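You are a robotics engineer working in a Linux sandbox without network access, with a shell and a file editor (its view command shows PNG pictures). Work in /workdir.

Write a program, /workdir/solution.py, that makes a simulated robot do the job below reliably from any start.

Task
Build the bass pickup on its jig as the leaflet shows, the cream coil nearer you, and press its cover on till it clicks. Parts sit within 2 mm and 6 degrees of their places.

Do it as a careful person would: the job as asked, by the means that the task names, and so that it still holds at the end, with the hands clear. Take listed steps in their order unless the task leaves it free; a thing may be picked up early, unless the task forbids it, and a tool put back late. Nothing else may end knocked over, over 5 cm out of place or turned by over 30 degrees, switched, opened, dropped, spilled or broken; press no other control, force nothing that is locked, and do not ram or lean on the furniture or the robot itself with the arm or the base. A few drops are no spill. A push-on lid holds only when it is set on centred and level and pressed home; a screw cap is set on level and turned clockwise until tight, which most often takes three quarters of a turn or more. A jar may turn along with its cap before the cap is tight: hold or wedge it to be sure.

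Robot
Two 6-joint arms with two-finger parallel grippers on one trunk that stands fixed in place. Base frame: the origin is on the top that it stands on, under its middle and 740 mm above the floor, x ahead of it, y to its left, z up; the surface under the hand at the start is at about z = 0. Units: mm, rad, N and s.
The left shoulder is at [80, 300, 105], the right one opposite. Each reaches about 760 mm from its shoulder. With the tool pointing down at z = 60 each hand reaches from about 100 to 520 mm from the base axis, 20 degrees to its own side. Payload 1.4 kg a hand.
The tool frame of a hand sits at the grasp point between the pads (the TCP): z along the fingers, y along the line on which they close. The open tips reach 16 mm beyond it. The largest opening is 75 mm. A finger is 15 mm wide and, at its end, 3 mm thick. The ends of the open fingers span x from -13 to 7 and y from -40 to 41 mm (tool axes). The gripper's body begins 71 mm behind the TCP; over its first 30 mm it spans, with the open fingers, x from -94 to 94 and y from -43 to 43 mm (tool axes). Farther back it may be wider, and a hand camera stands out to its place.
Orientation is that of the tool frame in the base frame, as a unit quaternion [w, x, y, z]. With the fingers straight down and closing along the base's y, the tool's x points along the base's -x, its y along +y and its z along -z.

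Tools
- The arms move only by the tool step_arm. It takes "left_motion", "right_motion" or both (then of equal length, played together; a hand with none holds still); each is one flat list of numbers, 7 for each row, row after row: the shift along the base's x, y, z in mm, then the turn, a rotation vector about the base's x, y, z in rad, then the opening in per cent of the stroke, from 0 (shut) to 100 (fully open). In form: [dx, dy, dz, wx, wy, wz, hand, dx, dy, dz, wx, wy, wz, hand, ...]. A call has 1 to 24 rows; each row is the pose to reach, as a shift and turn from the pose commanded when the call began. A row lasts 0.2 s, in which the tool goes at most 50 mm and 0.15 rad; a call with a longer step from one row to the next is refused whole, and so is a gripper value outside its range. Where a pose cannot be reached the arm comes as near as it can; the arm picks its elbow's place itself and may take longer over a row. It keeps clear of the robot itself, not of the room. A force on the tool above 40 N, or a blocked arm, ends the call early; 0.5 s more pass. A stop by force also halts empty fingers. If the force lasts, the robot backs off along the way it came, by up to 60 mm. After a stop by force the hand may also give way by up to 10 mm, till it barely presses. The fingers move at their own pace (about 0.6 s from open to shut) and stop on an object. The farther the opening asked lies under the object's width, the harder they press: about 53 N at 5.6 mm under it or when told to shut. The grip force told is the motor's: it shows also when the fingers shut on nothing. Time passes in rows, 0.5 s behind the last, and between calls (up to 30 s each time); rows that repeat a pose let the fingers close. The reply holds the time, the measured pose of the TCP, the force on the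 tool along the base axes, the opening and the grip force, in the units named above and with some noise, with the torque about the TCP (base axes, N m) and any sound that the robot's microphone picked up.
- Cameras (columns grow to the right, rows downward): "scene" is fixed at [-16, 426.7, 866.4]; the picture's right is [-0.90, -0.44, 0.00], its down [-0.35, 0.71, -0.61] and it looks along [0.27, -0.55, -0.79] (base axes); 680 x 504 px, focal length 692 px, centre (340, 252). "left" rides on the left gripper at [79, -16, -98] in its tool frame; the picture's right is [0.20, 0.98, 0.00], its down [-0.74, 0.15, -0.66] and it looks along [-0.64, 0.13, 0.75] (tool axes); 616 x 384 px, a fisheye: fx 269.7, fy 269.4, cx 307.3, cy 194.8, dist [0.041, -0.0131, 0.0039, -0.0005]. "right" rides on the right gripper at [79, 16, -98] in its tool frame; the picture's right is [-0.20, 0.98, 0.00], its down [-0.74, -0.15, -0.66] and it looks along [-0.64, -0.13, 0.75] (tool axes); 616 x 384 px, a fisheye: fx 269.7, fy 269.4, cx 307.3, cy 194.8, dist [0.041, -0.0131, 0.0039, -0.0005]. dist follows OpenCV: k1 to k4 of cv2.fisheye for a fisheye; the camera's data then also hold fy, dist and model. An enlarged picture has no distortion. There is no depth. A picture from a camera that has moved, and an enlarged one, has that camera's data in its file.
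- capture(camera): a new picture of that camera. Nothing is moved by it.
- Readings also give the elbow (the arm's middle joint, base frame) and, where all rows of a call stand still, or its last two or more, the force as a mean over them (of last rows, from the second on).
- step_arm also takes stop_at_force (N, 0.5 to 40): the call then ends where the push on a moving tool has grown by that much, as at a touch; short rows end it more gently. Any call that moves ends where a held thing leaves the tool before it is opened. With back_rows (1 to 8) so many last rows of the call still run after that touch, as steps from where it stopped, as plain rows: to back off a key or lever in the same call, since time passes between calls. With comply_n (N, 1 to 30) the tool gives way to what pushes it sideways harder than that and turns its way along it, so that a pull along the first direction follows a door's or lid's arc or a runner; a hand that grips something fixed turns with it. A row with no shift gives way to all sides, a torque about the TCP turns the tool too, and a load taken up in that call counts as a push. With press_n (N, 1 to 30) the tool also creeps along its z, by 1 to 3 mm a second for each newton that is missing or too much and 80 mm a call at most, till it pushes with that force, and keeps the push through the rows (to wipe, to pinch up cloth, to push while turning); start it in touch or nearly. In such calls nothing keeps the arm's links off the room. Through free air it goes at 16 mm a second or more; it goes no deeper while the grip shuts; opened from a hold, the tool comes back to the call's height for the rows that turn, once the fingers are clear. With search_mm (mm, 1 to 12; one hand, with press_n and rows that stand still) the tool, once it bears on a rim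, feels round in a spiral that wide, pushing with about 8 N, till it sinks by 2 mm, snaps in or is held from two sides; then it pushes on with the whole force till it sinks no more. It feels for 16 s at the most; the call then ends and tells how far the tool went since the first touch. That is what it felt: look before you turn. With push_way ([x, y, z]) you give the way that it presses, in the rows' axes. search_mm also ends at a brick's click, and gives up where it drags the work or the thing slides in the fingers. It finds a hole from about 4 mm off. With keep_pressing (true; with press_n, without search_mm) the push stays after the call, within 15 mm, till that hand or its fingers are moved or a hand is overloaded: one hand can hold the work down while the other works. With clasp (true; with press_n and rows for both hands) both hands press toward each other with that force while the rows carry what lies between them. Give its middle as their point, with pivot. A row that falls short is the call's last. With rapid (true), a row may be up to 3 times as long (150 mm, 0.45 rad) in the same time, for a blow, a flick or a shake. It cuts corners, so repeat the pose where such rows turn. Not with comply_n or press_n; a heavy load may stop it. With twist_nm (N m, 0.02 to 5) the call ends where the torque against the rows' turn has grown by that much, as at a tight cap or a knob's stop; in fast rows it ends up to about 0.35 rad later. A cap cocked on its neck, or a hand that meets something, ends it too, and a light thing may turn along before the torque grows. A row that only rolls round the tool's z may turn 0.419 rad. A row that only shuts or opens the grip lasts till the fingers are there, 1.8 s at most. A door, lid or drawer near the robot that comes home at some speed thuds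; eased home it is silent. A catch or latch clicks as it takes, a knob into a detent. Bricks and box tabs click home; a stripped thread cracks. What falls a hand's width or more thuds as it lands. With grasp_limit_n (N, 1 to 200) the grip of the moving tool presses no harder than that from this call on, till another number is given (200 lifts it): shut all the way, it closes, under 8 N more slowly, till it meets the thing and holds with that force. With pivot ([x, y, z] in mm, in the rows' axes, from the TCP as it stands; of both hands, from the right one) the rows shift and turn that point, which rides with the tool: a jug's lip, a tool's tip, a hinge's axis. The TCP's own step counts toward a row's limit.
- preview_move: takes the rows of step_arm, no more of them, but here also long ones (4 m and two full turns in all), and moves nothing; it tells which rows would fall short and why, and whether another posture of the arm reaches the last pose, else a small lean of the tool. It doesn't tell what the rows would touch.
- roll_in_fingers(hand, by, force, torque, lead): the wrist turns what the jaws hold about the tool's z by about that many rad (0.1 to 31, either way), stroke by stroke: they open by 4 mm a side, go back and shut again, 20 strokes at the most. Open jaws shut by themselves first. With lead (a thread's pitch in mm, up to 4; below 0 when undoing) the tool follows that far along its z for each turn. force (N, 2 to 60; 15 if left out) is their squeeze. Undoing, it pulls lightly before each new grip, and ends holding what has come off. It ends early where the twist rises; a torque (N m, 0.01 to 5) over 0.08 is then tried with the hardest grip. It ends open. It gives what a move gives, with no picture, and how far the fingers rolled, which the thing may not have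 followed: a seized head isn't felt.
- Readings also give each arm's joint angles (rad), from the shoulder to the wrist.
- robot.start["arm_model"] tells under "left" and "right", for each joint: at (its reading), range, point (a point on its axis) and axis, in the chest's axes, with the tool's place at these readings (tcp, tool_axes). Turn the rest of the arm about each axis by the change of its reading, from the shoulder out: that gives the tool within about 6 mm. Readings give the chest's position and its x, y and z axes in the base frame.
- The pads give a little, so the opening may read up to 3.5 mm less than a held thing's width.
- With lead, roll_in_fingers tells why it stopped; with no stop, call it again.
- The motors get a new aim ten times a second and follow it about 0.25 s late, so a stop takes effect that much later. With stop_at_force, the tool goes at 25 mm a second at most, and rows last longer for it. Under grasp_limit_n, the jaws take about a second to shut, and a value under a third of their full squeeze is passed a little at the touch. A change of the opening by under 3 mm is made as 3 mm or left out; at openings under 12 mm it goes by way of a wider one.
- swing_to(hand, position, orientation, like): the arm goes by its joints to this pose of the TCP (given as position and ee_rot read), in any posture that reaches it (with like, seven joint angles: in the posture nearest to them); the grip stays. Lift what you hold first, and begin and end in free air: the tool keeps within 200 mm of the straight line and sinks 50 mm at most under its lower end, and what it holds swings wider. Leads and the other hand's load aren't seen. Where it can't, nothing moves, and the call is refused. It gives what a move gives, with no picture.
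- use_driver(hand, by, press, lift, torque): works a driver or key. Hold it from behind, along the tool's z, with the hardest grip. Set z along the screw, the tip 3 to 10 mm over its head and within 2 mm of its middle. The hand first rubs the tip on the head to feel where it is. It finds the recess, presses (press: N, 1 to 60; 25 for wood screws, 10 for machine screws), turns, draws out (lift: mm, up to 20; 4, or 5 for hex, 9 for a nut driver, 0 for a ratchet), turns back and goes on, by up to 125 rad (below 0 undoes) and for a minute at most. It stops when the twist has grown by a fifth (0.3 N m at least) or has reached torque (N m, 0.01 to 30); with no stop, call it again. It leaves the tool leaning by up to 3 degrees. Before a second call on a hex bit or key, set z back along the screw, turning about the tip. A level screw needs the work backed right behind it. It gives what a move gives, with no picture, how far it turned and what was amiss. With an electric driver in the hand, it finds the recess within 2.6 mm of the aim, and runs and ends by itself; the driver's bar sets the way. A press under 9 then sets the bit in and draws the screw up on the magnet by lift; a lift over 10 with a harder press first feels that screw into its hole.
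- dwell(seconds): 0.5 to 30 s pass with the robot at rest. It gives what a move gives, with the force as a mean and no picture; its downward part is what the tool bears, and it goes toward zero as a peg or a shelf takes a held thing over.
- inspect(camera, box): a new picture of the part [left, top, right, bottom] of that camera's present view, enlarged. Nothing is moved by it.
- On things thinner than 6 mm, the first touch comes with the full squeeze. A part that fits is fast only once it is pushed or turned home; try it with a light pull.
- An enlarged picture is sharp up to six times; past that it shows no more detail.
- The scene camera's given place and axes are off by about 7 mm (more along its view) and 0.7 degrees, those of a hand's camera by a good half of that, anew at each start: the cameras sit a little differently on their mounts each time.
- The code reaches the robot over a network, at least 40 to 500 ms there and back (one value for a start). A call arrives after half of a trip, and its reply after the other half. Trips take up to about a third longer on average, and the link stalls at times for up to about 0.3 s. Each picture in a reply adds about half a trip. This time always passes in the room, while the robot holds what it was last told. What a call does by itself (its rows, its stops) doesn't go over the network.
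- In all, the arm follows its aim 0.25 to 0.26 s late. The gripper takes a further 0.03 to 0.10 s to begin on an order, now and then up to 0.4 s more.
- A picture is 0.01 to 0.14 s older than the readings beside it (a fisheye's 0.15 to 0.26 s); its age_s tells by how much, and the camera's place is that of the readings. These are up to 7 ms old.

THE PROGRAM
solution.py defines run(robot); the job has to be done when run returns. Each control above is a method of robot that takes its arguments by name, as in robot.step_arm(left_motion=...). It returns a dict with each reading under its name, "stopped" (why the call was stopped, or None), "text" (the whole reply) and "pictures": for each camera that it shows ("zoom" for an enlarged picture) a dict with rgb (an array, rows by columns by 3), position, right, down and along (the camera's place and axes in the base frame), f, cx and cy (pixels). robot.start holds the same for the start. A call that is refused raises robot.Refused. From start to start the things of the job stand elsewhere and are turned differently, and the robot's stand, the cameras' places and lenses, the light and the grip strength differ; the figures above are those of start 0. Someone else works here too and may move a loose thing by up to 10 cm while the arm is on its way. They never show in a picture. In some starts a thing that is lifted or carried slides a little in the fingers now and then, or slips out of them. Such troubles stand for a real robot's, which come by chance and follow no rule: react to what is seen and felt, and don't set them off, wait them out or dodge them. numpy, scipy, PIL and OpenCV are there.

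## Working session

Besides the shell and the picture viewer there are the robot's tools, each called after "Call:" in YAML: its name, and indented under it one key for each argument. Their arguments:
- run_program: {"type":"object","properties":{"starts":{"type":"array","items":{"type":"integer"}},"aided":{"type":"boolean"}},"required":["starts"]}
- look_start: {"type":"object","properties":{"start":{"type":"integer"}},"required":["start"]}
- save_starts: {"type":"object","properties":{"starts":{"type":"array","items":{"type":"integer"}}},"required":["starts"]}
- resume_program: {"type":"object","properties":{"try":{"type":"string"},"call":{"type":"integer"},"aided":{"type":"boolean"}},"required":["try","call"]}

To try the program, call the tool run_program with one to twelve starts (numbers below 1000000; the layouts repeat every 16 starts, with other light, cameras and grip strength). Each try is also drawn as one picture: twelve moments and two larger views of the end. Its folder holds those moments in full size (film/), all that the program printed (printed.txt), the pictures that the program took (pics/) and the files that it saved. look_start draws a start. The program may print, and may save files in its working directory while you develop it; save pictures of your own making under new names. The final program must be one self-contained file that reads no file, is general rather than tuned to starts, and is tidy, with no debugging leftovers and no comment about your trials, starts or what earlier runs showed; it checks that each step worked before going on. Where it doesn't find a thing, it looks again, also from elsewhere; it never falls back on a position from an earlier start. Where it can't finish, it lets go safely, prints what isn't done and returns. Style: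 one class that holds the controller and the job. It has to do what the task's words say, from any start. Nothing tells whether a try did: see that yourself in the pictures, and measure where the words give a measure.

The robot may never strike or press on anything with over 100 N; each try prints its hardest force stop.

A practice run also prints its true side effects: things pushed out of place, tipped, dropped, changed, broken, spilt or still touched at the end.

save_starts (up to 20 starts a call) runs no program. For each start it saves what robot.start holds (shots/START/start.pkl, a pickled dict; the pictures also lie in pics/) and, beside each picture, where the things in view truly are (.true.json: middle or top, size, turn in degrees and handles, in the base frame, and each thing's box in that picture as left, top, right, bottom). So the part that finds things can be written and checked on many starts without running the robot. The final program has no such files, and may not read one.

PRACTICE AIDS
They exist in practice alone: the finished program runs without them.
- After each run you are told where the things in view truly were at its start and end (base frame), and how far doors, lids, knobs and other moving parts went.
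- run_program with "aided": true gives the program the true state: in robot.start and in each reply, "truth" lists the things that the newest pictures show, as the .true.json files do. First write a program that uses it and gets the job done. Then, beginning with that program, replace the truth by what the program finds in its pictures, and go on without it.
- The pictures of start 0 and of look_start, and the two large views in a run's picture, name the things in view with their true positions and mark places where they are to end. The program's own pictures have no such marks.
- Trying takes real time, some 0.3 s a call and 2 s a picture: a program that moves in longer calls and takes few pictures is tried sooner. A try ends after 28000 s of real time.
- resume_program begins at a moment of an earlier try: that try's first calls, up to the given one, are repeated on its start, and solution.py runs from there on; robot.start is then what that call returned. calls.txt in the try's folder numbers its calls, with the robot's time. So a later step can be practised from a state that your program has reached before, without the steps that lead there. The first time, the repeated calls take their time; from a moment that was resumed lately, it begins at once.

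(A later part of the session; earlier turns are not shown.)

```bash
cd /workdir && cat dev/src/f_find.py dev/src/g_job.py
```

```text
    # --------------------------------------------------------------------- finding

    def has_tint(self, kind, rgb):
        red, green, blue = np.moveaxis(rgb / self.wood + 1e-3, -1, 0)
        tint = np.stack([(red + green + blue) / 3, green / red, blue / green, red * blue / green ** 2], -1)
        return ((tint > KINDS[kind].tint[0]) & (tint < KINDS[kind].tint[1])).all(-1)

    def inland(self, point):
        """How far inside the bench's borders a point lies."""
        corner, depth = self.borders
        column, row = np.clip(np.rint(point[:2] - corner), 0, np.array(depth.shape[::-1]) - 1).astype(int)
        return depth[row, column]

    def search(self, kind, views, scales):
        """The places where the views show a loose part of this kind, the likeliest first."""
        model, hits, found = KINDS[kind], [], []
        tilts = ((0, 0), (0, 12), (0, -12), (10, 0), (-10, 0)) if kind == "plate" else ((0, 0),)
        sigma = spread(4, 6, 6 if kind == "plate" else 2, 3)

        def likely(rgb):
            tinted = np.float32(self.has_tint(kind, cv2.GaussianBlur(rgb, (0, 0), 0.8)))
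            return np.minimum(cv2.GaussianBlur(tinted, (0, 0), model.width / 4) / 0.4, 1)

        for view in views:
            peaks = [(score, pose) for score, pose in match_outline(view, model.edges, model.level, 20, scales, likely)
                     if score > 0.2 and self.has_tint(kind, colour_at(view, apply(pose, model.face)))
                     and self.inland(pose[:3, 3]) > -model.width / 2
                     and all(norm(pose[:2, 3] - other.pose[:2, 3]) > 15 for other in self.parts(kind, built=True))]
            for score, pose in peaks[:2 + 2 * model.count]:
                fits = [fit_edges(view, pose @ turn(0, *tilt), model.edges, sigma) for tilt in tilts]
                fit = max(fits, key=lambda fit: fit.share)
                hits.append((np.sqrt(score) * fit.share ** 3, fit.pose))
        for rating, pose in sorted(hits, key=lambda hit: -hit[0])[:12]:
            part = new_thing(kind, pose)
            if rating > 0.1 and all(norm(pose[:2, 3] - other.pose[:2, 3]) > 8 for other in found):
                shares = self.locate(part, views, sigma / 2, 4)
                part.rating = rating * np.mean(shares + [0.6])
                middle = apply(part.pose, (0, 0, model.top / 2))
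                if -3 < middle[2] < 60 and self.clearance(middle + [0, 0, 4]) > -1:
                    found.append(part)
        return sorted(found, key=lambda part: -part.rating)

    def grid(self, step):
        """Points of the bench's top within the arm's reach."""
        xs, ys = np.arange(-130, 520, step), np.arange(-190, 500, step)
        return apply(self.shoulder, np.stack(np.meshgrid(xs, ys, [0]), -1)[:, :, 0])

    def find_mat(self):
        grid = self.grid(2) + [0, 0, 8]
        green = overhead(self.views, grid, lambda rgb: np.float32(rgb[..., 1] > rgb[..., ::2].max(2) + 1))[0]
        x, y = np.meshgrid(np.arange(-210, 211, 2), np.arange(-210, 211, 2))
        options = []
        for yaw in range(0, 360, 2):
            along, across = apply(turn(-yaw), np.stack([x, y, 0 * x], -1)).transpose(2, 0, 1)[:2]
            inside = np.maximum(np.abs(along) - 190, np.abs(across) - 62)
            rack = (np.abs(along - 128) < 62) & (np.abs(across - 15) < 39)
            score = cv2.filter2D(green, -1, np.float32((inside < 12) * np.where((inside < 0) & ~rack, 1, -1)),
                                 borderType=cv2.BORDER_CONSTANT)
            options.append((score.max(), yaw, grid.reshape(-1, 3)[score.argmax(), :2]))
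        score, yaw, place = max(options, key=lambda option: option[0])
        self.note("mat", score, yaw, place)  #D
        if score > 3000:
            mat = new_thing("mat", shift(*place) @ turn(yaw))
            self.locate(mat, self.views, spread(3, 0.5, 0.1, 1), 6, 0.3)
            mat.pose = shift(*mat.pose[:2, 3]) @ turn(heading(mat.pose))
            self.things.append(mat)

    def find_poles(self, views, grid):
        """Grey discs and stripes on the bench or the mat, as poles with their ratings."""
        balance = np.float32([1, 0.77, 0.53] / self.wood)
        level = np.median([np.median((view.rgb * balance).mean(2)[view.mask == 0]) for view in views])

        def steel(rgb):
            rgb = rgb * balance
            return np.sqrt(np.clip((1.5 * rgb.min(2) - 0.5 * rgb.max(2)) / level, 0, 2.2))

        floor = np.zeros(grid.shape[:2])
        for mat in self.parts("mat"):
            floor[distances(mat, grid + [0, 0, 1]) < 0] = 8
        yaws = range(0, 180, 15)
        standing, lying = (overhead(views, grid + (floor + z)[..., None] * [0, 0, 1], steel) for z in (24, 7))
        ratings = np.array([stands_out(standing[0], 0, 0) * standing[1]]
                           + [stands_out(lying[0], np.radians(yaw), 7.5) * lying[1] for yaw in yaws])
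        best, poles = ratings.max(0), []
        while best.max() > 0.1:
            row, column = np.unravel_index(best.argmax(), best.shape)
            choice, pose = ratings[:, row, column].argmax(), shift(*grid[row, column, :2], floor[row, column])
            if choice:
                pose = pose @ shift(z=4.75) @ turn(yaws[choice - 1], 90) @ shift(z=-12)
            poles.append(new_thing("pole", pose))
            poles[-1].rating = best.max()
            cv2.circle(best, (int(column), int(row)), 20 if choice else 11, 0, -1)
        return [pole for pole in poles if self.on_open_ground(apply(pole.pose, (0, 0, 12)))]

    def on_open_ground(self, point):
        others = [thing for thing in self.things if thing.kind not in ("bench", "mat", "pole")]
        return all(distances(thing, point[:2].tolist() + [thing.pose[2, 3] + 1]) > 3 for thing in others)

    def find_borders(self, grid):
        """Outlines the stretch of wood that the jig stands on, with the mat."""
        balance = np.float32([1, 0.77, 0.53] / self.wood)
        colour = overhead(self.views, grid, lambda rgb: 1 - (rgb * balance).min(2) / ((rgb * balance).max(2) + 1e-4))[0]
        wood = cv2.morphologyEx(np.uint8(cv2.medianBlur(colour, 5) > 0.17), cv2.MORPH_OPEN, np.ones((7, 7)))
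        for mat in self.parts("mat"):
            wood[distances(mat, grid + [0, 0, 1]) < 3] = 1
        outlines = cv2.findContours(wood, cv2.RETR_EXTERNAL, cv2.CHAIN_APPROX_SIMPLE)[0]
        bench = cv2.fillPoly(np.zeros_like(wood), [max(outlines, key=cv2.contourArea)], 1)
        bench = cv2.morphologyEx(bench, cv2.MORPH_CLOSE, np.ones((17, 17)))
        inside, outside = (cv2.distanceTransform(region, cv2.DIST_L2, 3) for region in (bench, 1 - bench))
        self.borders = grid[0, 0, :2], inside - outside

    def find_parts(self, thorough=False):
        """Makes the map of the loose things anew from the survey's views."""
        self.things = [thing for thing in self.things if thing.built or thing.kind in ("bench", "trunk", "shoulder")]
        grid = self.grid(1)
        self.find_mat()
        self.find_borders(grid)
        for kind in ("plate", "cover", "black coil", "cream coil", "magnet", "spacer"):
            wanted = KINDS[kind].count - len(self.parts(kind, built=True))
            if wanted:
                scales = (0.96, 1, 1.05, 1.1, 1.16) if thorough else (0.98, 1.04) if kind == "plate" else (1,)
                found = self.search(kind, self.views, scales)
                self.note("found", kind, *[np.r_[p.pose[:3, 3], p.rating] for p in found[:wanted + 1]])  #D
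                self.things += found[:wanted]
        poles = [pole for pole in self.find_poles(self.views, grid)
                 if self.inland(apply(pole.pose, (0, 0, 12))) > (7 if lean(pole.pose) > 45 else -7)]
        self.note("poles", *["%d,%d,%d:%.2f" % (*apply(p.pose, (0, 0, 12)), p.rating) for p in poles[:12]])  #D
        self.things += poles[:11 - len(self.parts("pole", built=True))]
        for thing in self.things[3:]:
            x, y = KINDS[thing.kind].blocks[0][3:5]
            self.ground += list(apply(thing.pose, corners(x + 5, y + 5, 0, 0))[::2, :2])

    def choose(self, kind):
        """The loose part of this kind to take next; the bench is searched again unless one is surely known."""
        for least, thorough in ((0.35, False), (0.25, True), (0, None)):
            parts = [part for part in self.parts(kind) if part.rating > least]
            if parts:
                return max(parts, key=lambda part: part.rating)
            if thorough is not None:
                self.survey(12 * thorough)
                self.find_parts(thorough)
        raise self.Setback(f"no {kind} was found")

    def track_pole(self, view, pole, rough):
        start = pole.pose
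        if rough:
            middle = apply(pole.pose, (0, 0, 12))
            grid = np.stack(np.meshgrid(np.arange(-45, 46), np.arange(-45, 46), [0]), -1)[:, :, 0] + middle * [1, 1, 0]
            near = [other for other in self.find_poles([view], grid) if norm(apply(other.pose, (0, 0, 12)) - middle) < 14]
            if not near:
                return Record(share=0)
            start = min(self.alike("pole", near[0].pose), key=lambda pose: norm(offset(pose, pole.pose)[3:]))
        if lean(start) < 45:
            sigma = spread(3, 0.3, 0.1, 0.1)
        elif rough:
            sigma = np.r_[0.3, 3, 3, np.radians([10, 0.1, 0.1])]
        else:
            sigma = np.r_[2, 3, 0.5, np.radians([3, 0.1, 0.1])]
        return fit_edges(view, start, pole_edges(apply(inv(start), view.camera[:3, 3])), sigma, reach=3 if rough else 6)

    def track(self, part, rough):
        """Corrects a loose part's pose from a new picture; tells whether it lay about where it was expected."""
        view = self.look(WIDE if rough else CLOSE)
        if part.kind == "pole":
            before = part.pose
            fit = self.track_pole(view, part, rough)
            if fit.share: self.fitted(view, part, fit)  #D
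        else:
            before, sigma = part.pose, spread(4, 3, 3, 4) if rough else spread(2, 2, 1.5, 2)
            fit = fit_around(view, part.pose, self.open_edges(view, part), sigma, 9 if rough else 4)
            self.fitted(view, part, fit)  #D
            if fit.share < 0.85 and rough:
                self.forget(part)
                fits = [self.fit(view, other, sigma) for other in self.search(part.kind, [view], (0.96, 1, 1.05))[:2]]
                fit = max([fit] + [other for other in fits if other.share > fit.share + 0.08], key=lambda fit: fit.share)
                self.things.append(part)
        self.note("track", fit.share)  #D
        if fit.share < (0.45 if part.kind == "pole" else 0.7):
            self.forget(part)
            raise self.Setback(f"the {part.kind} is not where it was seen")
        part.pose = fit.pose
        moved = offset(before, fit.pose)
        return norm(moved[:3]) < 8 and norm(moved[3:]) < (0.3 if part.kind == "pole" else 0.07)

    # -------------------------------------------------------------------- planning

    def awkwardness(self, hand, gap, part):
        """A cost for a hand that is near other things, or over ground that has not been seen clear."""
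        cloud = hand_cloud(gap)
        points = apply(shift(z=1.5) @ hand, cloud)
        near = [thing for thing in self.things if thing is not part
                and (thing.kind in ("bench", "mat") or norm(thing.pose[:2, 3] - hand[:2, 3]) < 240)]
        room = np.array([(distances(thing, points) + 0.07 * cloud[:, 2]).min() for thing in near])
        sides = ConvexHull(self.ground).equations
        outside = (points[:, :2] @ sides[:, :2].T + sides[:, 2]).max(1) - 0.4 * points[:, 2]
        return (np.exp((1 - np.maximum(room, -2)) / 1.5) + 10 * np.maximum(-room, 0)).sum() \
            + (max(outside.max(), 0) / 20) ** 2 + ((180 - lean(hand)) / 16) ** 2

    def grasps(self, part):
        """The ways to take a part: its pose in the hand, the yaws that it allows, and a cost."""
        kind = KINDS[part.kind]
        if part.kind == "pole" and lean(part.pose) > 45:
            for tilt in (48, 55, 62, 70):
                yield inv(shift(5.6 * np.cos(np.radians(tilt)) - 4.4, 0, 16) @ turn(0, tilt) @ DOWN), 0
            return
        for tilt, along in product((0, 10, 18, 25, 32, 39, -10, -20, -28), (0,) if part.kind == "pole" else (0, -9, 9, -18, 18)):
            dip = 0 if part.kind == "pole" else 5.6 * abs(np.sin(np.radians(tilt)))
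            yield inv(shift(along, 0, kind.grip + dip) @ turn(0, -tilt) @ DOWN), (along / kind.leeway) ** 2

    def alike(self, kind, pose):
        """The poses in which a part looks the same."""
        if kind == "pole" and lean(pose) > 45:
            level = shift(*apply(pose, (0, 0, 12))) @ turn(np.degrees(np.arctan2(pose[1, 2], pose[0, 2])))
            return [level @ turn(yaw, 90) @ turn(spin) @ shift(z=-12) for yaw in (0, 180) for spin in (0, 180)]
        return [pose @ turn(yaw) for yaw in range(0, 360, 15 if kind == "pole" else 180)]

    def best_reachable(self, options, rise):
        """The cheapest of (cost, hand pose, ...) that the arm reaches, and from above."""
        for option in sorted(options, key=lambda option: option[0]):
            hand = option[1]
            if self.within_reach(hand) and self.within_reach(shift(z=rise) @ hand, 0.02):
                return option
        return None

    def plan_release(self, part, grasp, seat):
        """A cost, the hand's pose with the part seated, that pose of the part, and the height to let go at."""
        kind, options = KINDS[part.kind], []
        gap = max(kind.width + 6, 12.5)
        fingers = hand_cloud(gap)
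        for pose in self.alike(part.kind, seat):
            hand = pose @ inv(grasp)
            if self.within_reach(hand):
                lifts = np.arange(0, kind.drop + 0.01, kind.drop / 12)
                points = apply(hand, fingers) + lifts[:, None, None] * [0, 0, 1]
                free = self.clearance(points, part).min(1) > -0.05
                lift = lifts[free.argmax()] if free.any() else kind.drop
                options.append((self.awkwardness(shift(z=lift) @ hand, gap, part) + lift / 3, hand, pose, lift))
        return self.best_reachable(options, kind.lead + 12)

    def plan_pick(self, part, seat):
        """The hand's pose in the part's frame and its opening for the best way to its seat."""
        kind, options = KINDS[part.kind], []
        for grasp, cost in self.grasps(part):
            for pose, spare in product(self.alike(part.kind, part.pose), (16, 8, 5)):
                hand, gap = pose @ inv(grasp), kind.width + spare
                if hand[2, 2] < -0.5:
                    repeats = sum(norm(offset(hand, old) * [1, 1, 1, 40, 40, 40]) < 6 for old in self.tried)
                    options.append((cost + 4 * repeats + (16 / spare - 1), hand, gap, grasp))
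        releases, best = {}, (np.inf,)
        for cost, hand, gap, grasp in sorted(options, key=lambda option: option[0] + ((180 - lean(option[1])) / 16) ** 2):
            if cost + ((180 - lean(hand)) / 16) ** 2 > best[0]:
                break
            if self.within_reach(hand) and self.within_reach(shift(z=CRUISE - hand[2, 3]) @ hand, 0.02):
                cost += self.awkwardness(hand, gap, part)
                if cost < best[0]:
                    if id(grasp) not in releases:
                        releases[id(grasp)] = self.plan_release(part, grasp, seat)
                    if releases[id(grasp)] and cost + releases[id(grasp)][0] < best[0]:
                        best = (cost + releases[id(grasp)][0], hand, gap, grasp)
        if best[0] == np.inf:
            raise self.Setback(f"no grasp of the {part.kind} is within reach")
        self.note("plan", best[0], 180 - lean(best[1]), heading(best[1] @ DOWN), best[2], releases[id(best[3])][3])  #D
        part.pose = best[1] @ best[3]
        return inv(best[3]), best[2]
```

```bash
cd /workdir && cat dev/src/h_hand.py dev/src/z_dev.py
```

```text
    # -------------------------------------------------------------------- handling

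    def check_grip(self):
        if self.held and self.gap < KINDS[self.held.kind].width - 4.2:
            part, self.held = self.held, None
            self.forget(part)
            raise self.Setback(f"the {part.kind} slipped out of the fingers")

    def approach(self, part, seat):
        """Brings the open hand over a part; gives the hand's pose for the grasp in the part's frame."""
        for _ in range(3):
            grip, self.opening = self.plan_pick(part, seat)
            hand = part.pose @ grip
            over = shift(z=max(CRUISE - hand[2, 3], 20)) @ hand
            upright = shift(*over[:3, 3]) @ turn(heading(over @ DOWN)) @ DOWN
            self.travel(upright if lean(part.pose) > 45 and self.within_reach(upright) else over)
            if self.track(part, rough=True):
                if norm(offset(self.hand, over)[3:]) > 0.2:
                    self.travel(over)
                return grip
        raise self.Setback(f"the {part.kind} does not stay in one place")

    def feel_top(self, part, grip):
        """Touches a part with the shut fingers, as a picture tells its distance too roughly for a shallow grip."""
        top = apply(part.pose, (0, 0, KINDS[part.kind].top))
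        sight = (self.hand @ self.mount)[:3, 3] - top
        R = (part.pose @ grip)[:3, :3]
        hand = frame(R, top - R @ [np.clip(-60 * R[2, 0], -5.6, 5.6), 0, 0.2])
        opening, self.opening = self.opening, 0
        self.glide(shift(z=4) @ hand, 2.5)
        higher = self.touch_down(2) - hand[2, 3]
        self.note("felt", higher, self.reading["right_wrist_force"])  #D
        self.glide(shift(z=7) @ self.hand, 4)
        self.set_opening(opening)
        if higher > 4.5 or top[2] + higher < KINDS[part.kind].top - 3.5:
            self.forget(part)
            raise self.Setback(f"the {part.kind} was not felt where it was seen")
        part.pose = shift(*sight * higher / sight[2]) @ part.pose

    def pick(self, part, seat):
        kind = KINDS[part.kind]
        grip = self.approach(part, seat)
        self.tried.append(part.pose @ grip)
        self.glide(shift(z=min(kind.top - kind.grip, 8) + 7) @ part.pose @ grip, 15)
        if not self.track(part, rough=False):
            raise self.Setback(f"the {part.kind} has moved")
        if kind.top - kind.grip < 5 and part.kind != "plate":
            self.feel_top(part, grip)
        lying = lean(part.pose) > 45
        hand = shift(z=2 * lying) @ part.pose @ grip
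        self.glide(shift(z=6) @ hand, 6, stop_at_force=9)
        for _ in range(4):
            self.glide(hand, 4, stop_at_force=9)
            miss = offset(self.hand, hand)
            self.note("down", miss[:3], self.reading["right_wrist_force"])  #D
            if norm(miss[:2]) < 1.5 and abs(self.hand[2, 3] - hand[2, 3]) < 0.7:
                break
        if self.hand[2, 3] - hand[2, 3] > min(kind.top - kind.grip - 0.8, 3):
            raise self.Setback(f"the fingers did not get down beside the {part.kind}")
        if lying:
            self.touch_down(2)
            self.note("bench", self.hand[2, 3] - (part.pose @ grip)[2, 3])  #D
            part.pose = shift(z=self.hand[2, 3] + 0.35 - (part.pose @ grip)[2, 3]) @ part.pose
        self.close_on(part)

    def close_on(self, part):
        kind = KINDS[part.kind]
        self.set_opening(0, grasp_limit_n=kind.squeeze)
        self.note("grip", self.gap, self.reading["right_grip_force"])  #D
        if not kind.width - 3.8 < self.gap < kind.width + 0.7:
            self.set_opening(kind.width + 12)
            self.forget(part)
            raise self.Setback(f"the fingers did not close on the {part.kind}")
        seen = inv(self.hand) @ part.pose
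        middle = apply(seen, (0, 0, kind.grip))
        pitch = np.degrees(np.arctan2(-seen[0, 2], -seen[2, 2]))
        part.grasp = shift(middle[0], 0, middle[2]) @ DOWN @ turn(0, pitch) @ shift(z=-kind.grip)
        self.note("grasp", offset(part.grasp, seen) * [1, 1, 1, 57, 57, 57])  #D
        self.held, part.home = part, self.hand
        self.take_in(self.reading)
        self.sight_held(self.look(CLOSE))

    def aim(self, host, local):
        """From a new picture, the pose that the held part has to reach."""
        self.check_grip()
        view = self.look(WIDE if host is self.jig else CLOSE)
        self.sight_held(view)
        drift = self.sight_build(view)
        if host is self.jig:
            return drift @ host.pose @ local
        view.camera = inv(drift) @ view.camera
        return drift @ self.fit(view, host, spread(0.25, 0.05, 0.05, 0.25), 2).pose @ local

    def line_up(self, host, local):
        """Brings the held part to just over its seat, and gives that seat."""
        part, kind = self.held, KINDS[self.held.kind]
        ends = corners(*kind.blocks[0][3:5], 0, 0)
        for look in range(4):
            seat = self.aim(host, local)
            above = part.pose[2, 3] - seat[2, 3]
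            miss = np.abs(apply(shift(z=-above) @ part.pose, ends) - apply(seat, ends)).max()
            self.note("aim", offset(seat, part.pose) * [1, 1, 1, 57, 57, 57], miss)  #D
            if look == 3 or miss < 0.5 * look + 0.4 and above < kind.lead + 7:
                return seat
            self.glide(shift(z=kind.lead + 4.5) @ seat @ inv(part.grasp), 12, shake=True)

    def feel_jig(self, hand, point):
        """Gives the level at which the hand truly has a pose over the jig, where it bears with `point`.

        It is felt on the free strip of the jig's top, which the arm's errors shift alike.
        """
        x, y, _ = apply(inv(self.jig.pose), point)
        way = apply(self.jig.pose, (x, np.copysign(39, y), JIG)) - point
        start = self.hand
        self.glide(shift(*way[:2]) @ start)
        self.glide(shift(*way) @ shift(z=6) @ hand, 12, shake=True)
        level = self.touch_down() - way[2]
        self.note("jig", level - hand[2, 3])  #D
        self.glide(shift(*way[:2]) @ start, 12)
        self.glide(start)
        return level

    def stands_at(self, level):
        """Corrects how the held part hangs in the fingers, knowing the level that it stands on."""
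        part, kind = self.held, KINDS[self.held.kind]
        sight = (self.hand @ self.mount)[:3, 3] - apply(part.pose, (-kind.blocks[0][3], 0, kind.top))
        self.note("stands", level - part.pose[2, 3])  #D
        part.pose = shift(*sight * (level - part.pose[2, 3]) / sight[2]) @ part.pose
        part.grasp = inv(self.hand) @ part.pose

    def wiggle(self, host, local, radius):
        """Circles and twists the held part under a light push till it drops in; gives its height over the seat."""
        part, kind = self.held, KINDS[self.held.kind]
        seat = self.line_up(host, local)
        self.glide(shift(z=kind.lead + 1) @ seat @ inv(part.grasp), 2.5)
        flat = frame(self.hand[:3, :3].T)
        moves = []
        for k in range(24):
            size = radius * np.clip(min(k - 1, 11 - k / 2) / 4, 0, 1)
            twist = 0 if part.kind == "pole" else size / 2 * np.sin(1.6 * k)
            moves.append(flat @ shift(size * np.cos(k), size * np.sin(k)) @ turn(twist) @ inv(flat))
        self.bear_down(2 + radius / 3, moves)
        self.note("at", offset(seat, part.pose) * [1, 1, 1, 57, 57, 57], self.reading["right_wrist_force"])  #D
        height = part.pose[2, 3] - seat[2, 3]
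        if part.kind == "pole" and -4 < height - kind.lead < 8:
            self.stands_at(seat[2, 3] + kind.lead)
        return height

    def tip_in(self, host, local, radius):
        """Feeds one end of a held bar into its bracket, then lowers the other while it sways."""
        part = self.held

        def posture(along, across, yaw, tip):
            return shift(along - 34, across) @ turn(yaw, -tip) @ shift(34)

        entry, moves = posture(3.5, 0, 0, 3.5), []
        self.line_up(host, local @ entry)
        self.touch_down(2.5)
        for k in range(72):
            sway = np.sin(k * np.pi / 4)
            moves.append(posture(np.interp(k, (0, 20, 62, 69), (3.5, -4, -3, 0)),
                                 sway * (2.5 + 0.6 * radius) * np.interp(k, (26, 33), (1, 0)),
                                 sway * (0.5 + radius) * np.interp(k, (30, 34, 60, 69), (0, 1, 1, 0)),
                                 np.interp(k, (28, 34, 62), (3.5, 2, 0))))
        self.bear_down(2, [part.grasp @ inv(entry) @ move @ inv(part.grasp) for move in moves])

    def place(self, part, host, local):
        kind = KINDS[part.kind]
        plan = self.plan_release(part, part.grasp, host.pose @ local)
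        if not plan:
            raise self.Setback(f"the {part.kind} cannot be brought to its seat as it is held")
        _, hand, pose, _ = plan
        local = inv(host.pose) @ pose
        self.travel(shift(z=max(kind.lead + 12, CRUISE - pose[2, 3])) @ hand)
        for radius in (2, 2.5, 3.5, 2.5):
            if part.kind in BARS:
                floor = self.feel_jig(pose @ inv(part.grasp), pose[:3, 3])
                self.tip_in(host, local, radius)
                height = self.touch_down() - floor
            else:
                height = self.wiggle(host, local, radius)
            self.note("HEIGHT", height, self.reading["right_wrist_force"])  #D
            self.check_grip()
            if height < kind.caught:
                return self.let_go()
            self.glide(shift(z=18 if part.kind in BARS else 6) @ self.hand, 5)
        raise self.Setback(f"the {part.kind} does not go into its seat")

    def let_go(self):
        width = KINDS[self.held.kind].width
        self.held = None
        self.set_opening(max(width + 6, 12.5))
        self.glide(shift(z=22) @ self.hand, 6)

    def put_back(self):
        """Sets the held part down where it was taken from."""
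        part = self.held
        self.travel(shift(z=max(CRUISE - part.home[2, 3], 20)) @ part.home)
        self.glide(shift(z=6) @ part.home, 10, stop_at_force=9)
        self.touch_down(2)
        self.let_go()

    def press(self, part, seat, force, spots):
        """Pushes with the shut fingers on spots along a part; gives its height over the seat as felt then."""
        top = apply(seat, (0, 0, KINDS[part.kind].top))
        above = max(part.pose[2, 3] - seat[2, 3], 0)
        options = [(tilt, shift(*top) @ turn(heading(self.jig.pose) + yaw, -tilt) @ DOWN)
                   for yaw in (180, 0) for tilt in (0, 10)]
        plan = self.best_reachable(options, 20)
        if not plan:
            raise self.Setback(f"the {part.kind} cannot be reached to press it")
        self.set_opening(0)
        self.travel(shift(z=above + 20) @ plan[1])
        heights = []
        for x in spots:
            aside = shift(*x * seat[:3, 0])
            hand = aside @ plan[1]
            self.glide(shift(z=above + 20) @ hand)
            level = self.feel_jig(hand, apply(aside, top))
            self.glide(shift(z=above + 6) @ hand, 8, shake=True)
            self.touch_down()
            self.bear_down(force, [np.eye(4)] * 12)
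            self.note("press", force, offset(hand, self.hand)[:3], self.reading["right_wrist_force"])  #D
            heights.append(self.touch_down() - level)
            self.note("FELT", heights[-1])  #D
            self.glide(shift(z=20) @ self.hand, 8)
        return max(heights)

    def snap_on(self, cover, seat):
        """Presses the cover in its middle, and then toward its ends, till it clicks."""
        for spot in (0, -19, 19, 0):
            if not self.clicked:
                self.press(cover, seat, 30, [spot])

    def seat_error(self, part, seat):
        """Looks at a part that was let go: how well it shows, and how far it is beside and over its seat."""
        view = self.look(CLOSE)
        view.camera = inv(self.sight_build(view)) @ view.camera
        fits = []
        for z in np.linspace(0, min(KINDS[part.kind].lead, 12), 4):
            part.pose = shift(z=z) @ seat
            if part.kind == "pole":
                fit = self.fit(view, part, spread(0.25, 2, 0.3, 0.1), 4)
            else:
                part.pose = self.fit(view, part, spread(1.5, 1.5, 1, 1.5), 4).pose
                fit = self.fit(view, part, spread(0.3, 0.3, 0.4, 0.3), 2)
            fits.append((fit.share - 0.004 * z, fit.pose))
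        share, part.pose = max(fits, key=lambda fit: fit[0])
        ends = corners(*KINDS[part.kind].blocks[0][3:5], 0, 0)
        miss = np.abs(apply(inv(seat) @ part.pose, ends) - ends)
        self.note("SEAT", offset(seat, part.pose) * [1, 1, 1, 57, 57, 57], miss[:, :2].max(), miss[:, 2].max(), [f[0] for f in fits])  #D
        return share, miss[:, :2].max(), miss[:, 2].max()

    # --------------------------------------------------------------------- the job

    def settle(self, part, seat):
        """Makes sure that a part that was let go is home; where the picture leaves doubt, a push tells."""
        share, across, height = self.seat_error(part, seat)
        if share < 0.6 and part.kind != "pole":
            self.forget(part)
            raise self.Setback(f"the {part.kind} does not show in its seat")
        if across > 2.5:
            home = False
        elif part.kind == "cover":
            self.snap_on(part, seat)
            home = self.clicked
        elif share < 0.6 or across > 1.1 or height > 1.3:
            height = self.press(part, seat, 8, (-27, 27) if part.kind in BARS else (0,))
            if height < -1.8:
                self.forget(part)
                raise self.Setback(f"the {part.kind} is not felt in its seat")
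            home = height < KINDS[part.kind].proud
        else:
            home = True
        if not home:
            part.rating = np.inf
            raise self.Setback(f"the {part.kind} is not home")
        if across < 1.1 and part.kind != "pole":
            seat = shift(*part.pose[:2, 3], seat[2, 3]) @ turn(heading(part.pose))
        part.pose, part.built = seat, True

    def build(self, kind, host, local):
        """Takes a part of this kind to its place on the host, trying again after setbacks."""
        self.tried, self.clicked = [], False
        for _ in range(8):
            try:
                if self.held:
                    self.put_back()
                part = self.choose(kind)
                self.note("==", kind, part.pose[:3, 3], lean(part.pose), self.reading["t"])  #D
                self.pick(part, host.pose @ local)
                self.place(part, host, local)
                return self.settle(part, host.pose @ local)
            except (self.Setback, self.robot.Refused) as setback:
                print(f"Trying again: {setback}.")
                self.note("SETBACK", setback)  #D
        raise self.Setback(f"the {kind} could not be put in its place")

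    def prepare(self):
        """Finds the jig, calibrates the arm on it and maps the parts."""
        self.park_left_arm()
        for aside in (0, 12, -8):
            try:
                self.survey(aside)
                self.find_jig()
                self.calibrate()
                return self.find_parts()
            except self.Setback as setback:
                print(f"Looking again: {setback}.")
                self.note("SETBACK", setback)  #D
        raise self.Setback("the bench could not be surveyed")

    def withdraw(self):
        """Sets down what the hand still holds and takes the hand clear of the work."""
        if self.held:
            self.put_back()
        self.rise()
        self.glide(shift(z=30) @ self.hand)

    def run(self):
        steps = list(STEPS)
        try:
            self.prepare()
            while steps:
                kind, host, local = steps[0]
                self.build(kind, self.parts(host, built=True)[0], local)
                steps.pop(0)
            print("The pickup is built and its cover has clicked home.")
        except (self.Setback, self.robot.Refused) as setback:
            print(f"Stopped: {setback}. Not fitted: {', '.join(kind for kind, _, _ in steps)}.")
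        try:
            self.withdraw()
        except (self.Setback, self.robot.Refused) as setback:
            print(f"The hand is not clear of the work: {setback}.")


import sys, pickle, time, traceback, os
sys.path.insert(0, '/workdir/dev')
np.set_printoptions(precision=2, suppress=True, linewidth=200)


class Counter:
    def __init__(s, r): s.r = r; s.n = 0; s.start = r.start; s.Refused = r.Refused
    def __getattr__(s, k):
        f = getattr(s.r, k)
        def g(**kw):
            s.n += 1
            return f(**kw)
        return g


class Dev(PickupBuilder):
    def __init__(s, robot):
        s.rec = []; s.out = open('notes.txt', 'w'); s.npic = 0
        super().__init__(Counter(robot))
    def note(s, *a):
        f = lambda x: '%.2f' % x if isinstance(x, (float, np.floating)) else str(np.round(x, 2)) if isinstance(x, (np.ndarray, list)) else str(x)
        print('%d' % s.robot.n, *map(f, a), file=s.out, flush=True)
    def odd(s, options):
        ex = [l for l in s.reading['text'].split('\n') if not l.startswith(('t:', 'left_', 'right_', 'chest', 'right joints allow', 'left joints allow'))]
        if ex or s.reading['stopped']: s.note('!!', s.reading['stopped'], ' / '.join(ex)[:170])
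    def seen(s, view):
        view.n = s.robot.n
        s.rec.append(dict(n=view.n, q=view.q, gap=view.gap, camera=view.camera, f=view.f, centre=view.centre, fits=[], held=s.held.kind if s.held else None,
                          things=[(t.kind, t.pose, t.built) for t in s.things]))
    def fitted(s, view, part, fit, edges=None):
        for r in s.rec[::-1]:
            if r['n'] == view.n:
                r['fits'].append((part.kind if part else 'build', view.camera, part.pose if part else None, fit.pose, fit.share, fit.count,
                                  (edges if part is None else s.open_edges(view, part)).astype(np.float32))); break
        if view.n == s.robot.n: s.note('  fit', part.kind if part else 'build', fit.share, fit.count, *([offset(part.pose, fit.pose) * [1, 1, 1, 57, 57, 57]] if part else []))
    def save(s):
        pickle.dump(dict(rec=s.rec, errors=s.errors, mount=s.mount, jig=s.jig and s.jig.pose, start={k: v for k, v in s.robot.start.items()},
                         things=[(t.kind, t.pose, t.built) for t in s.things]), open('log.pkl', 'wb'))


exec(open('/workdir/dev/hook.py').read())


def run(robot):
    d = Hook(robot)
    try:
        d.run()
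    except Exception:
        print(traceback.format_exc()[-500:]); d.note(traceback.format_exc()[-600:])
    d.note('END t', d.reading['t']); d.save()
```

Call:
run_program:
  starts: [100,101,107,111]

```text
start 100: the program ran to its end; ended at 96 s after 43 calls; force stops 0; side effects: none; picture: runs/019_start100/film.png
truly, at the start (base frame, mm): base plate middle [439.0, 87.0, 19.0], turned -74.0 degrees; bar magnet middle [374.0, 36.0, 18.0], turned -90.0 degrees; maple spacer middle [463.0, -82.0, 18.0], turned -90.0 degrees; maple spacer middle [429.0, -82.0, 18.0], turned -90.0 degrees; cream coil middle [310.0, 70.0, 7.0], turned -64.0 degrees; black coil middle [148.0, -152.0, 7.0], turned 155.0 degrees; pole piece middle [419.0, -321.0, 12.0], turned 144.0 degrees; pole piece middle [492.0, -205.0, 12.0], turned 48.0 degrees; pole piece middle [227.0, -165.0, 12.0], turned 113.0 degrees; pole piece middle [519.0, -84.0, 12.0], turned -98.0 degrees; pole piece middle [238.0, 115.0, 12.0], turned -165.0 degrees; pole piece middle [246.0, -194.0, 12.0], turned 92.0 degrees; pole piece middle [262.0, -239.0, 12.0], turned -148.0 degrees; pole piece middle [280.0, -285.0, 12.0], turned -92.0 degrees; pickup cover middle [208.0, -270.0, 11.0], turned -83.0 degrees; guitar polish bottle middle [399.0, -418.0, 45.0], turned -90.0 degrees
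truly, at the end (base frame, mm): base plate middle [439.0, 87.0, 19.0], turned -74.0 degrees; bar magnet middle [374.0, 36.0, 18.0], turned -90.0 degrees; maple spacer middle [463.0, -82.0, 18.0], turned -90.0 degrees; maple spacer middle [429.0, -82.0, 18.0], turned -90.0 degrees; cream coil middle [310.0, 70.0, 7.0], turned -64.0 degrees; black coil middle [148.0, -152.0, 7.0], turned 155.0 degrees; pole piece middle [419.0, -321.0, 12.0], turned 144.0 degrees; pole piece middle [492.0, -205.0, 12.0], turned 48.0 degrees; pole piece middle [227.0, -165.0, 12.0], turned 113.0 degrees; pole piece middle [519.0, -84.0, 12.0], turned -98.0 degrees; pole piece middle [238.0, 115.0, 12.0], turned -165.0 degrees; pole piece middle [246.0, -194.0, 12.0], turned 92.0 degrees; pole piece middle [262.0, -239.0, 12.0], turned -148.0 degrees; pole piece middle [280.0, -285.0, 12.0], turned -92.0 degrees; pickup cover middle [208.0, -270.0, 11.0], turned -83.0 degrees; pickup parts board middle [417.0, -82.0, 8.0], turned -90.0 degrees
Trying again: no grasp of the plate is within reach.
Trying again: no grasp of the plate is within reach.
Trying again: no grasp of the plate is within reach.
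Trying again: no grasp of the plate is within reach.
Trying again: no grasp of the plate is within reach.
Trying again: no grasp of the plate is within reach.
Trying again: no grasp of the plate is within reach.
Trying again: no grasp of the plate is within reach.
Stopped: the plate could not be put in its place. Not fitted: plate, magnet, spacer, spacer, black coil, cream coil, pole, pole, pole, pole, pole, pole, pole, pole, cover.

start 101: the program ran to its end; ended at 815 s after 480 calls; force stops 0; side effects: none; picture: runs/019_start101/film.png
truly, at the start (base frame, mm): base plate middle [482.0, 85.0, 21.0], turned -111.0 degrees; bar magnet middle [392.0, 0.0, 18.0], turned -86.0 degrees; maple spacer middle [489.0, -110.0, 18.0], turned -86.0 degrees; maple spacer middle [455.0, -113.0, 18.0], turned -86.0 degrees; cream coil middle [261.0, 51.0, 7.0], turned -99.0 degrees; black coil middle [153.0, 68.0, 7.0], turned 38.0 degrees; pole piece middle [278.0, -279.0, 12.0], turned 138.0 degrees; pole piece middle [197.0, -41.0, 12.0], turned -28.0 degrees; pole piece middle [282.0, -331.0, 12.0], turned -164.0 degrees; pole piece middle [297.0, -21.0, 12.0], turned 51.0 degrees; pole piece middle [240.0, -236.0, 12.0], turned -74.0 degrees; pole piece middle [135.0, -14.0, 12.0], turned -101.0 degrees; pole piece middle [406.0, -125.0, 20.0], turned -88.0 degrees; pole piece middle [362.0, -372.0, 12.0], turned -153.0 degrees; pickup cover middle [187.0, -326.0, 11.0], turned -133.0 degrees; guitar polish bottle middle [399.0, -468.0, 45.0], turned -90.0 degrees
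truly, at the end (base frame, mm): base plate middle [267.0, -132.0, 25.0], turned -90.0 degrees; bar magnet middle [267.0, -132.0, 23.0], turned -90.0 degrees; maple spacer middle [248.0, -132.0, 23.0], turned 90.0 degrees; maple spacer middle [287.0, -132.0, 23.0], turned 90.0 degrees; cream coil middle [256.0, -132.0, 32.0], turned -90.0 degrees; black coil middle [278.0, -132.0, 32.0], turned 90.0 degrees; pole piece middle [256.0, -103.0, 32.0], turned 79.0 degrees; pole piece middle [279.0, -141.0, 32.0], turned -178.0 degrees; pole piece middle [256.0, -122.0, 32.0], turned -135.0 degrees; pole piece middle [278.0, -160.0, 32.0], turned -34.0 degrees; pole piece middle [279.0, -103.0, 32.0], turned 15.0 degrees; pole piece middle [256.0, -160.0, 32.0], turned 169.0 degrees; pole piece middle [256.0, -141.0, 32.0], turned 168.0 degrees; pole piece middle [279.0, -122.0, 32.0], turned 173.0 degrees; pickup cover middle [267.0, -132.0, 31.0], turned -90.0 degrees; pickup parts board middle [444.0, -114.0, 8.0], turned -86.0 degrees
The pickup is built and its cover has clicked home.

start 107: the program ran to its end; ended at 1274 s after 697 calls; force stops 0; side effects: none; picture: runs/019_start107/film.png
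truly, at the start (base frame, mm): base plate middle [461.0, -58.0, 15.0], turned -88.0 degrees; bar magnet middle [353.0, -62.0, 18.0], turned -88.0 degrees; maple spacer middle [446.0, -177.0, 18.0], turned -88.0 degrees; maple spacer middle [412.0, -178.0, 18.0], turned -88.0 degrees; cream coil middle [75.0, -114.0, 7.0], turned 149.0 degrees; black coil middle [163.0, -236.0, 7.0], turned 135.0 degrees; pole piece middle [366.0, -339.0, 20.0], turned -70.0 degrees; pole piece middle [187.0, -169.0, 12.0], turned -160.0 degrees; pole piece middle [419.0, -433.0, 12.0], turned 150.0 degrees; pole piece middle [505.0, -245.0, 12.0], turned 103.0 degrees; pole piece middle [462.0, -236.0, 20.0], turned -8.0 degrees; pole piece middle [266.0, -77.0, 12.0], turned -31.0 degrees; pole piece middle [502.0, -361.0, 12.0], turned 163.0 degrees; pole piece middle [248.0, -312.0, 12.0], turned -139.0 degrees; pickup cover middle [343.0, -424.0, 11.0], turned -172.0 degrees; pickup parts board middle [400.0, -178.0, 8.0], turned -88.0 degrees
truly, at the end (base frame, mm): base plate middle [267.0, -182.0, 25.0], turned 90.0 degrees; bar magnet middle [267.0, -182.0, 23.0], turned 90.0 degrees; cream coil middle [255.0, -182.0, 32.0], turned 90.0 degrees; black coil middle [278.0, -182.0, 32.0], turned -90.0 degrees; pole piece middle [255.0, -153.0, 32.0], turned -11.0 degrees; pole piece middle [278.0, -153.0, 32.0], turned 51.0 degrees; pole piece middle [278.0, -211.0, 32.0], turned 104.0 degrees; pole piece middle [255.0, -191.0, 32.0], turned 102.0 degrees; pole piece middle [255.0, -210.0, 32.0], turned -69.0 degrees; pole piece middle [278.0, -172.0, 32.0], turned -101.0 degrees; pole piece middle [255.0, -172.0, 32.0], turned 77.0 degrees; pole piece middle [278.0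, -191.0, 32.0], turned -50.0 degrees; pickup cover middle [267.0, -182.0, 31.0], turned -90.0 degrees; pickup parts board middle [400.0, -178.0, 8.0], turned -88.0 degrees; short tone bar middle [279.0, 543.0, 7.0], turned 0.0 degrees; tail block middle [227.0, 585.0, 25.0], turned -90.0 degrees
Trying again: the plate slipped out of the fingers.
Trying again: the pole does not go into its seat.
The pickup is built and its cover has clicked home.

start 111: the program ran to its end; ended at 605 s after 309 calls; force stops 0; side effects: none; picture: runs/019_start111/film.png
truly, at the start (base frame, mm): base plate middle [185.0, 16.0, 7.0], turned -179.0 degrees; bar magnet middle [274.0, -14.0, 18.0], turned -90.0 degrees; maple spacer middle [363.0, -132.0, 18.0], turned -90.0 degrees; maple spacer middle [329.0, -132.0, 18.0], turned -90.0 degrees; cream coil middle [416.0, -259.0, 7.0], turned -88.0 degrees; black coil middle [8.0, -88.0, 7.0], turned 27.0 degrees; pole piece middle [351.0, -354.0, 12.0], turned -162.0 degrees; pole piece middle [-19.0, -149.0, 12.0], turned 74.0 degrees; pole piece middle [338.0, -78.0, 20.0], turned -174.0 degrees; pole piece middle [110.0, -238.0, 12.0], turned -140.0 degrees; pole piece middle [424.0, -78.0, 12.0], turned 7.0 degrees; pole piece middle [16.0, -149.0, 12.0], turned -46.0 degrees; pole piece middle [257.0, -248.0, 20.0], turned 102.0 degrees; pole piece middle [309.0, -167.0, 20.0], turned 174.0 degrees; pickup cover middle [202.0, -297.0, 11.0], turned -94.0 degrees; leaflet middle [541.0, 423.0, 133.0], turned -90.0 degrees
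truly, at the end (base frame, mm): 
Trying again: the magnet slipped out of the fingers.
Trying again: the hand did not get where it was sent.
Trying again: the hand did not get where it was sent.
Trying again: the hand did not get where it was sent.
Trying again: the hand did not get where it was sent.
Trying again: the hand did not get where it was sent.
Trying again: the hand did not get where it was sent.
Trying again: the hand did not get where it was sent.
Trying again: the hand did not get where it was sent.
Stopped: the black coil could not be put in its place. Not fitted: black coil, cream coil, pole, pole, pole, pole, pole, pole, pole, pole, cover.
```

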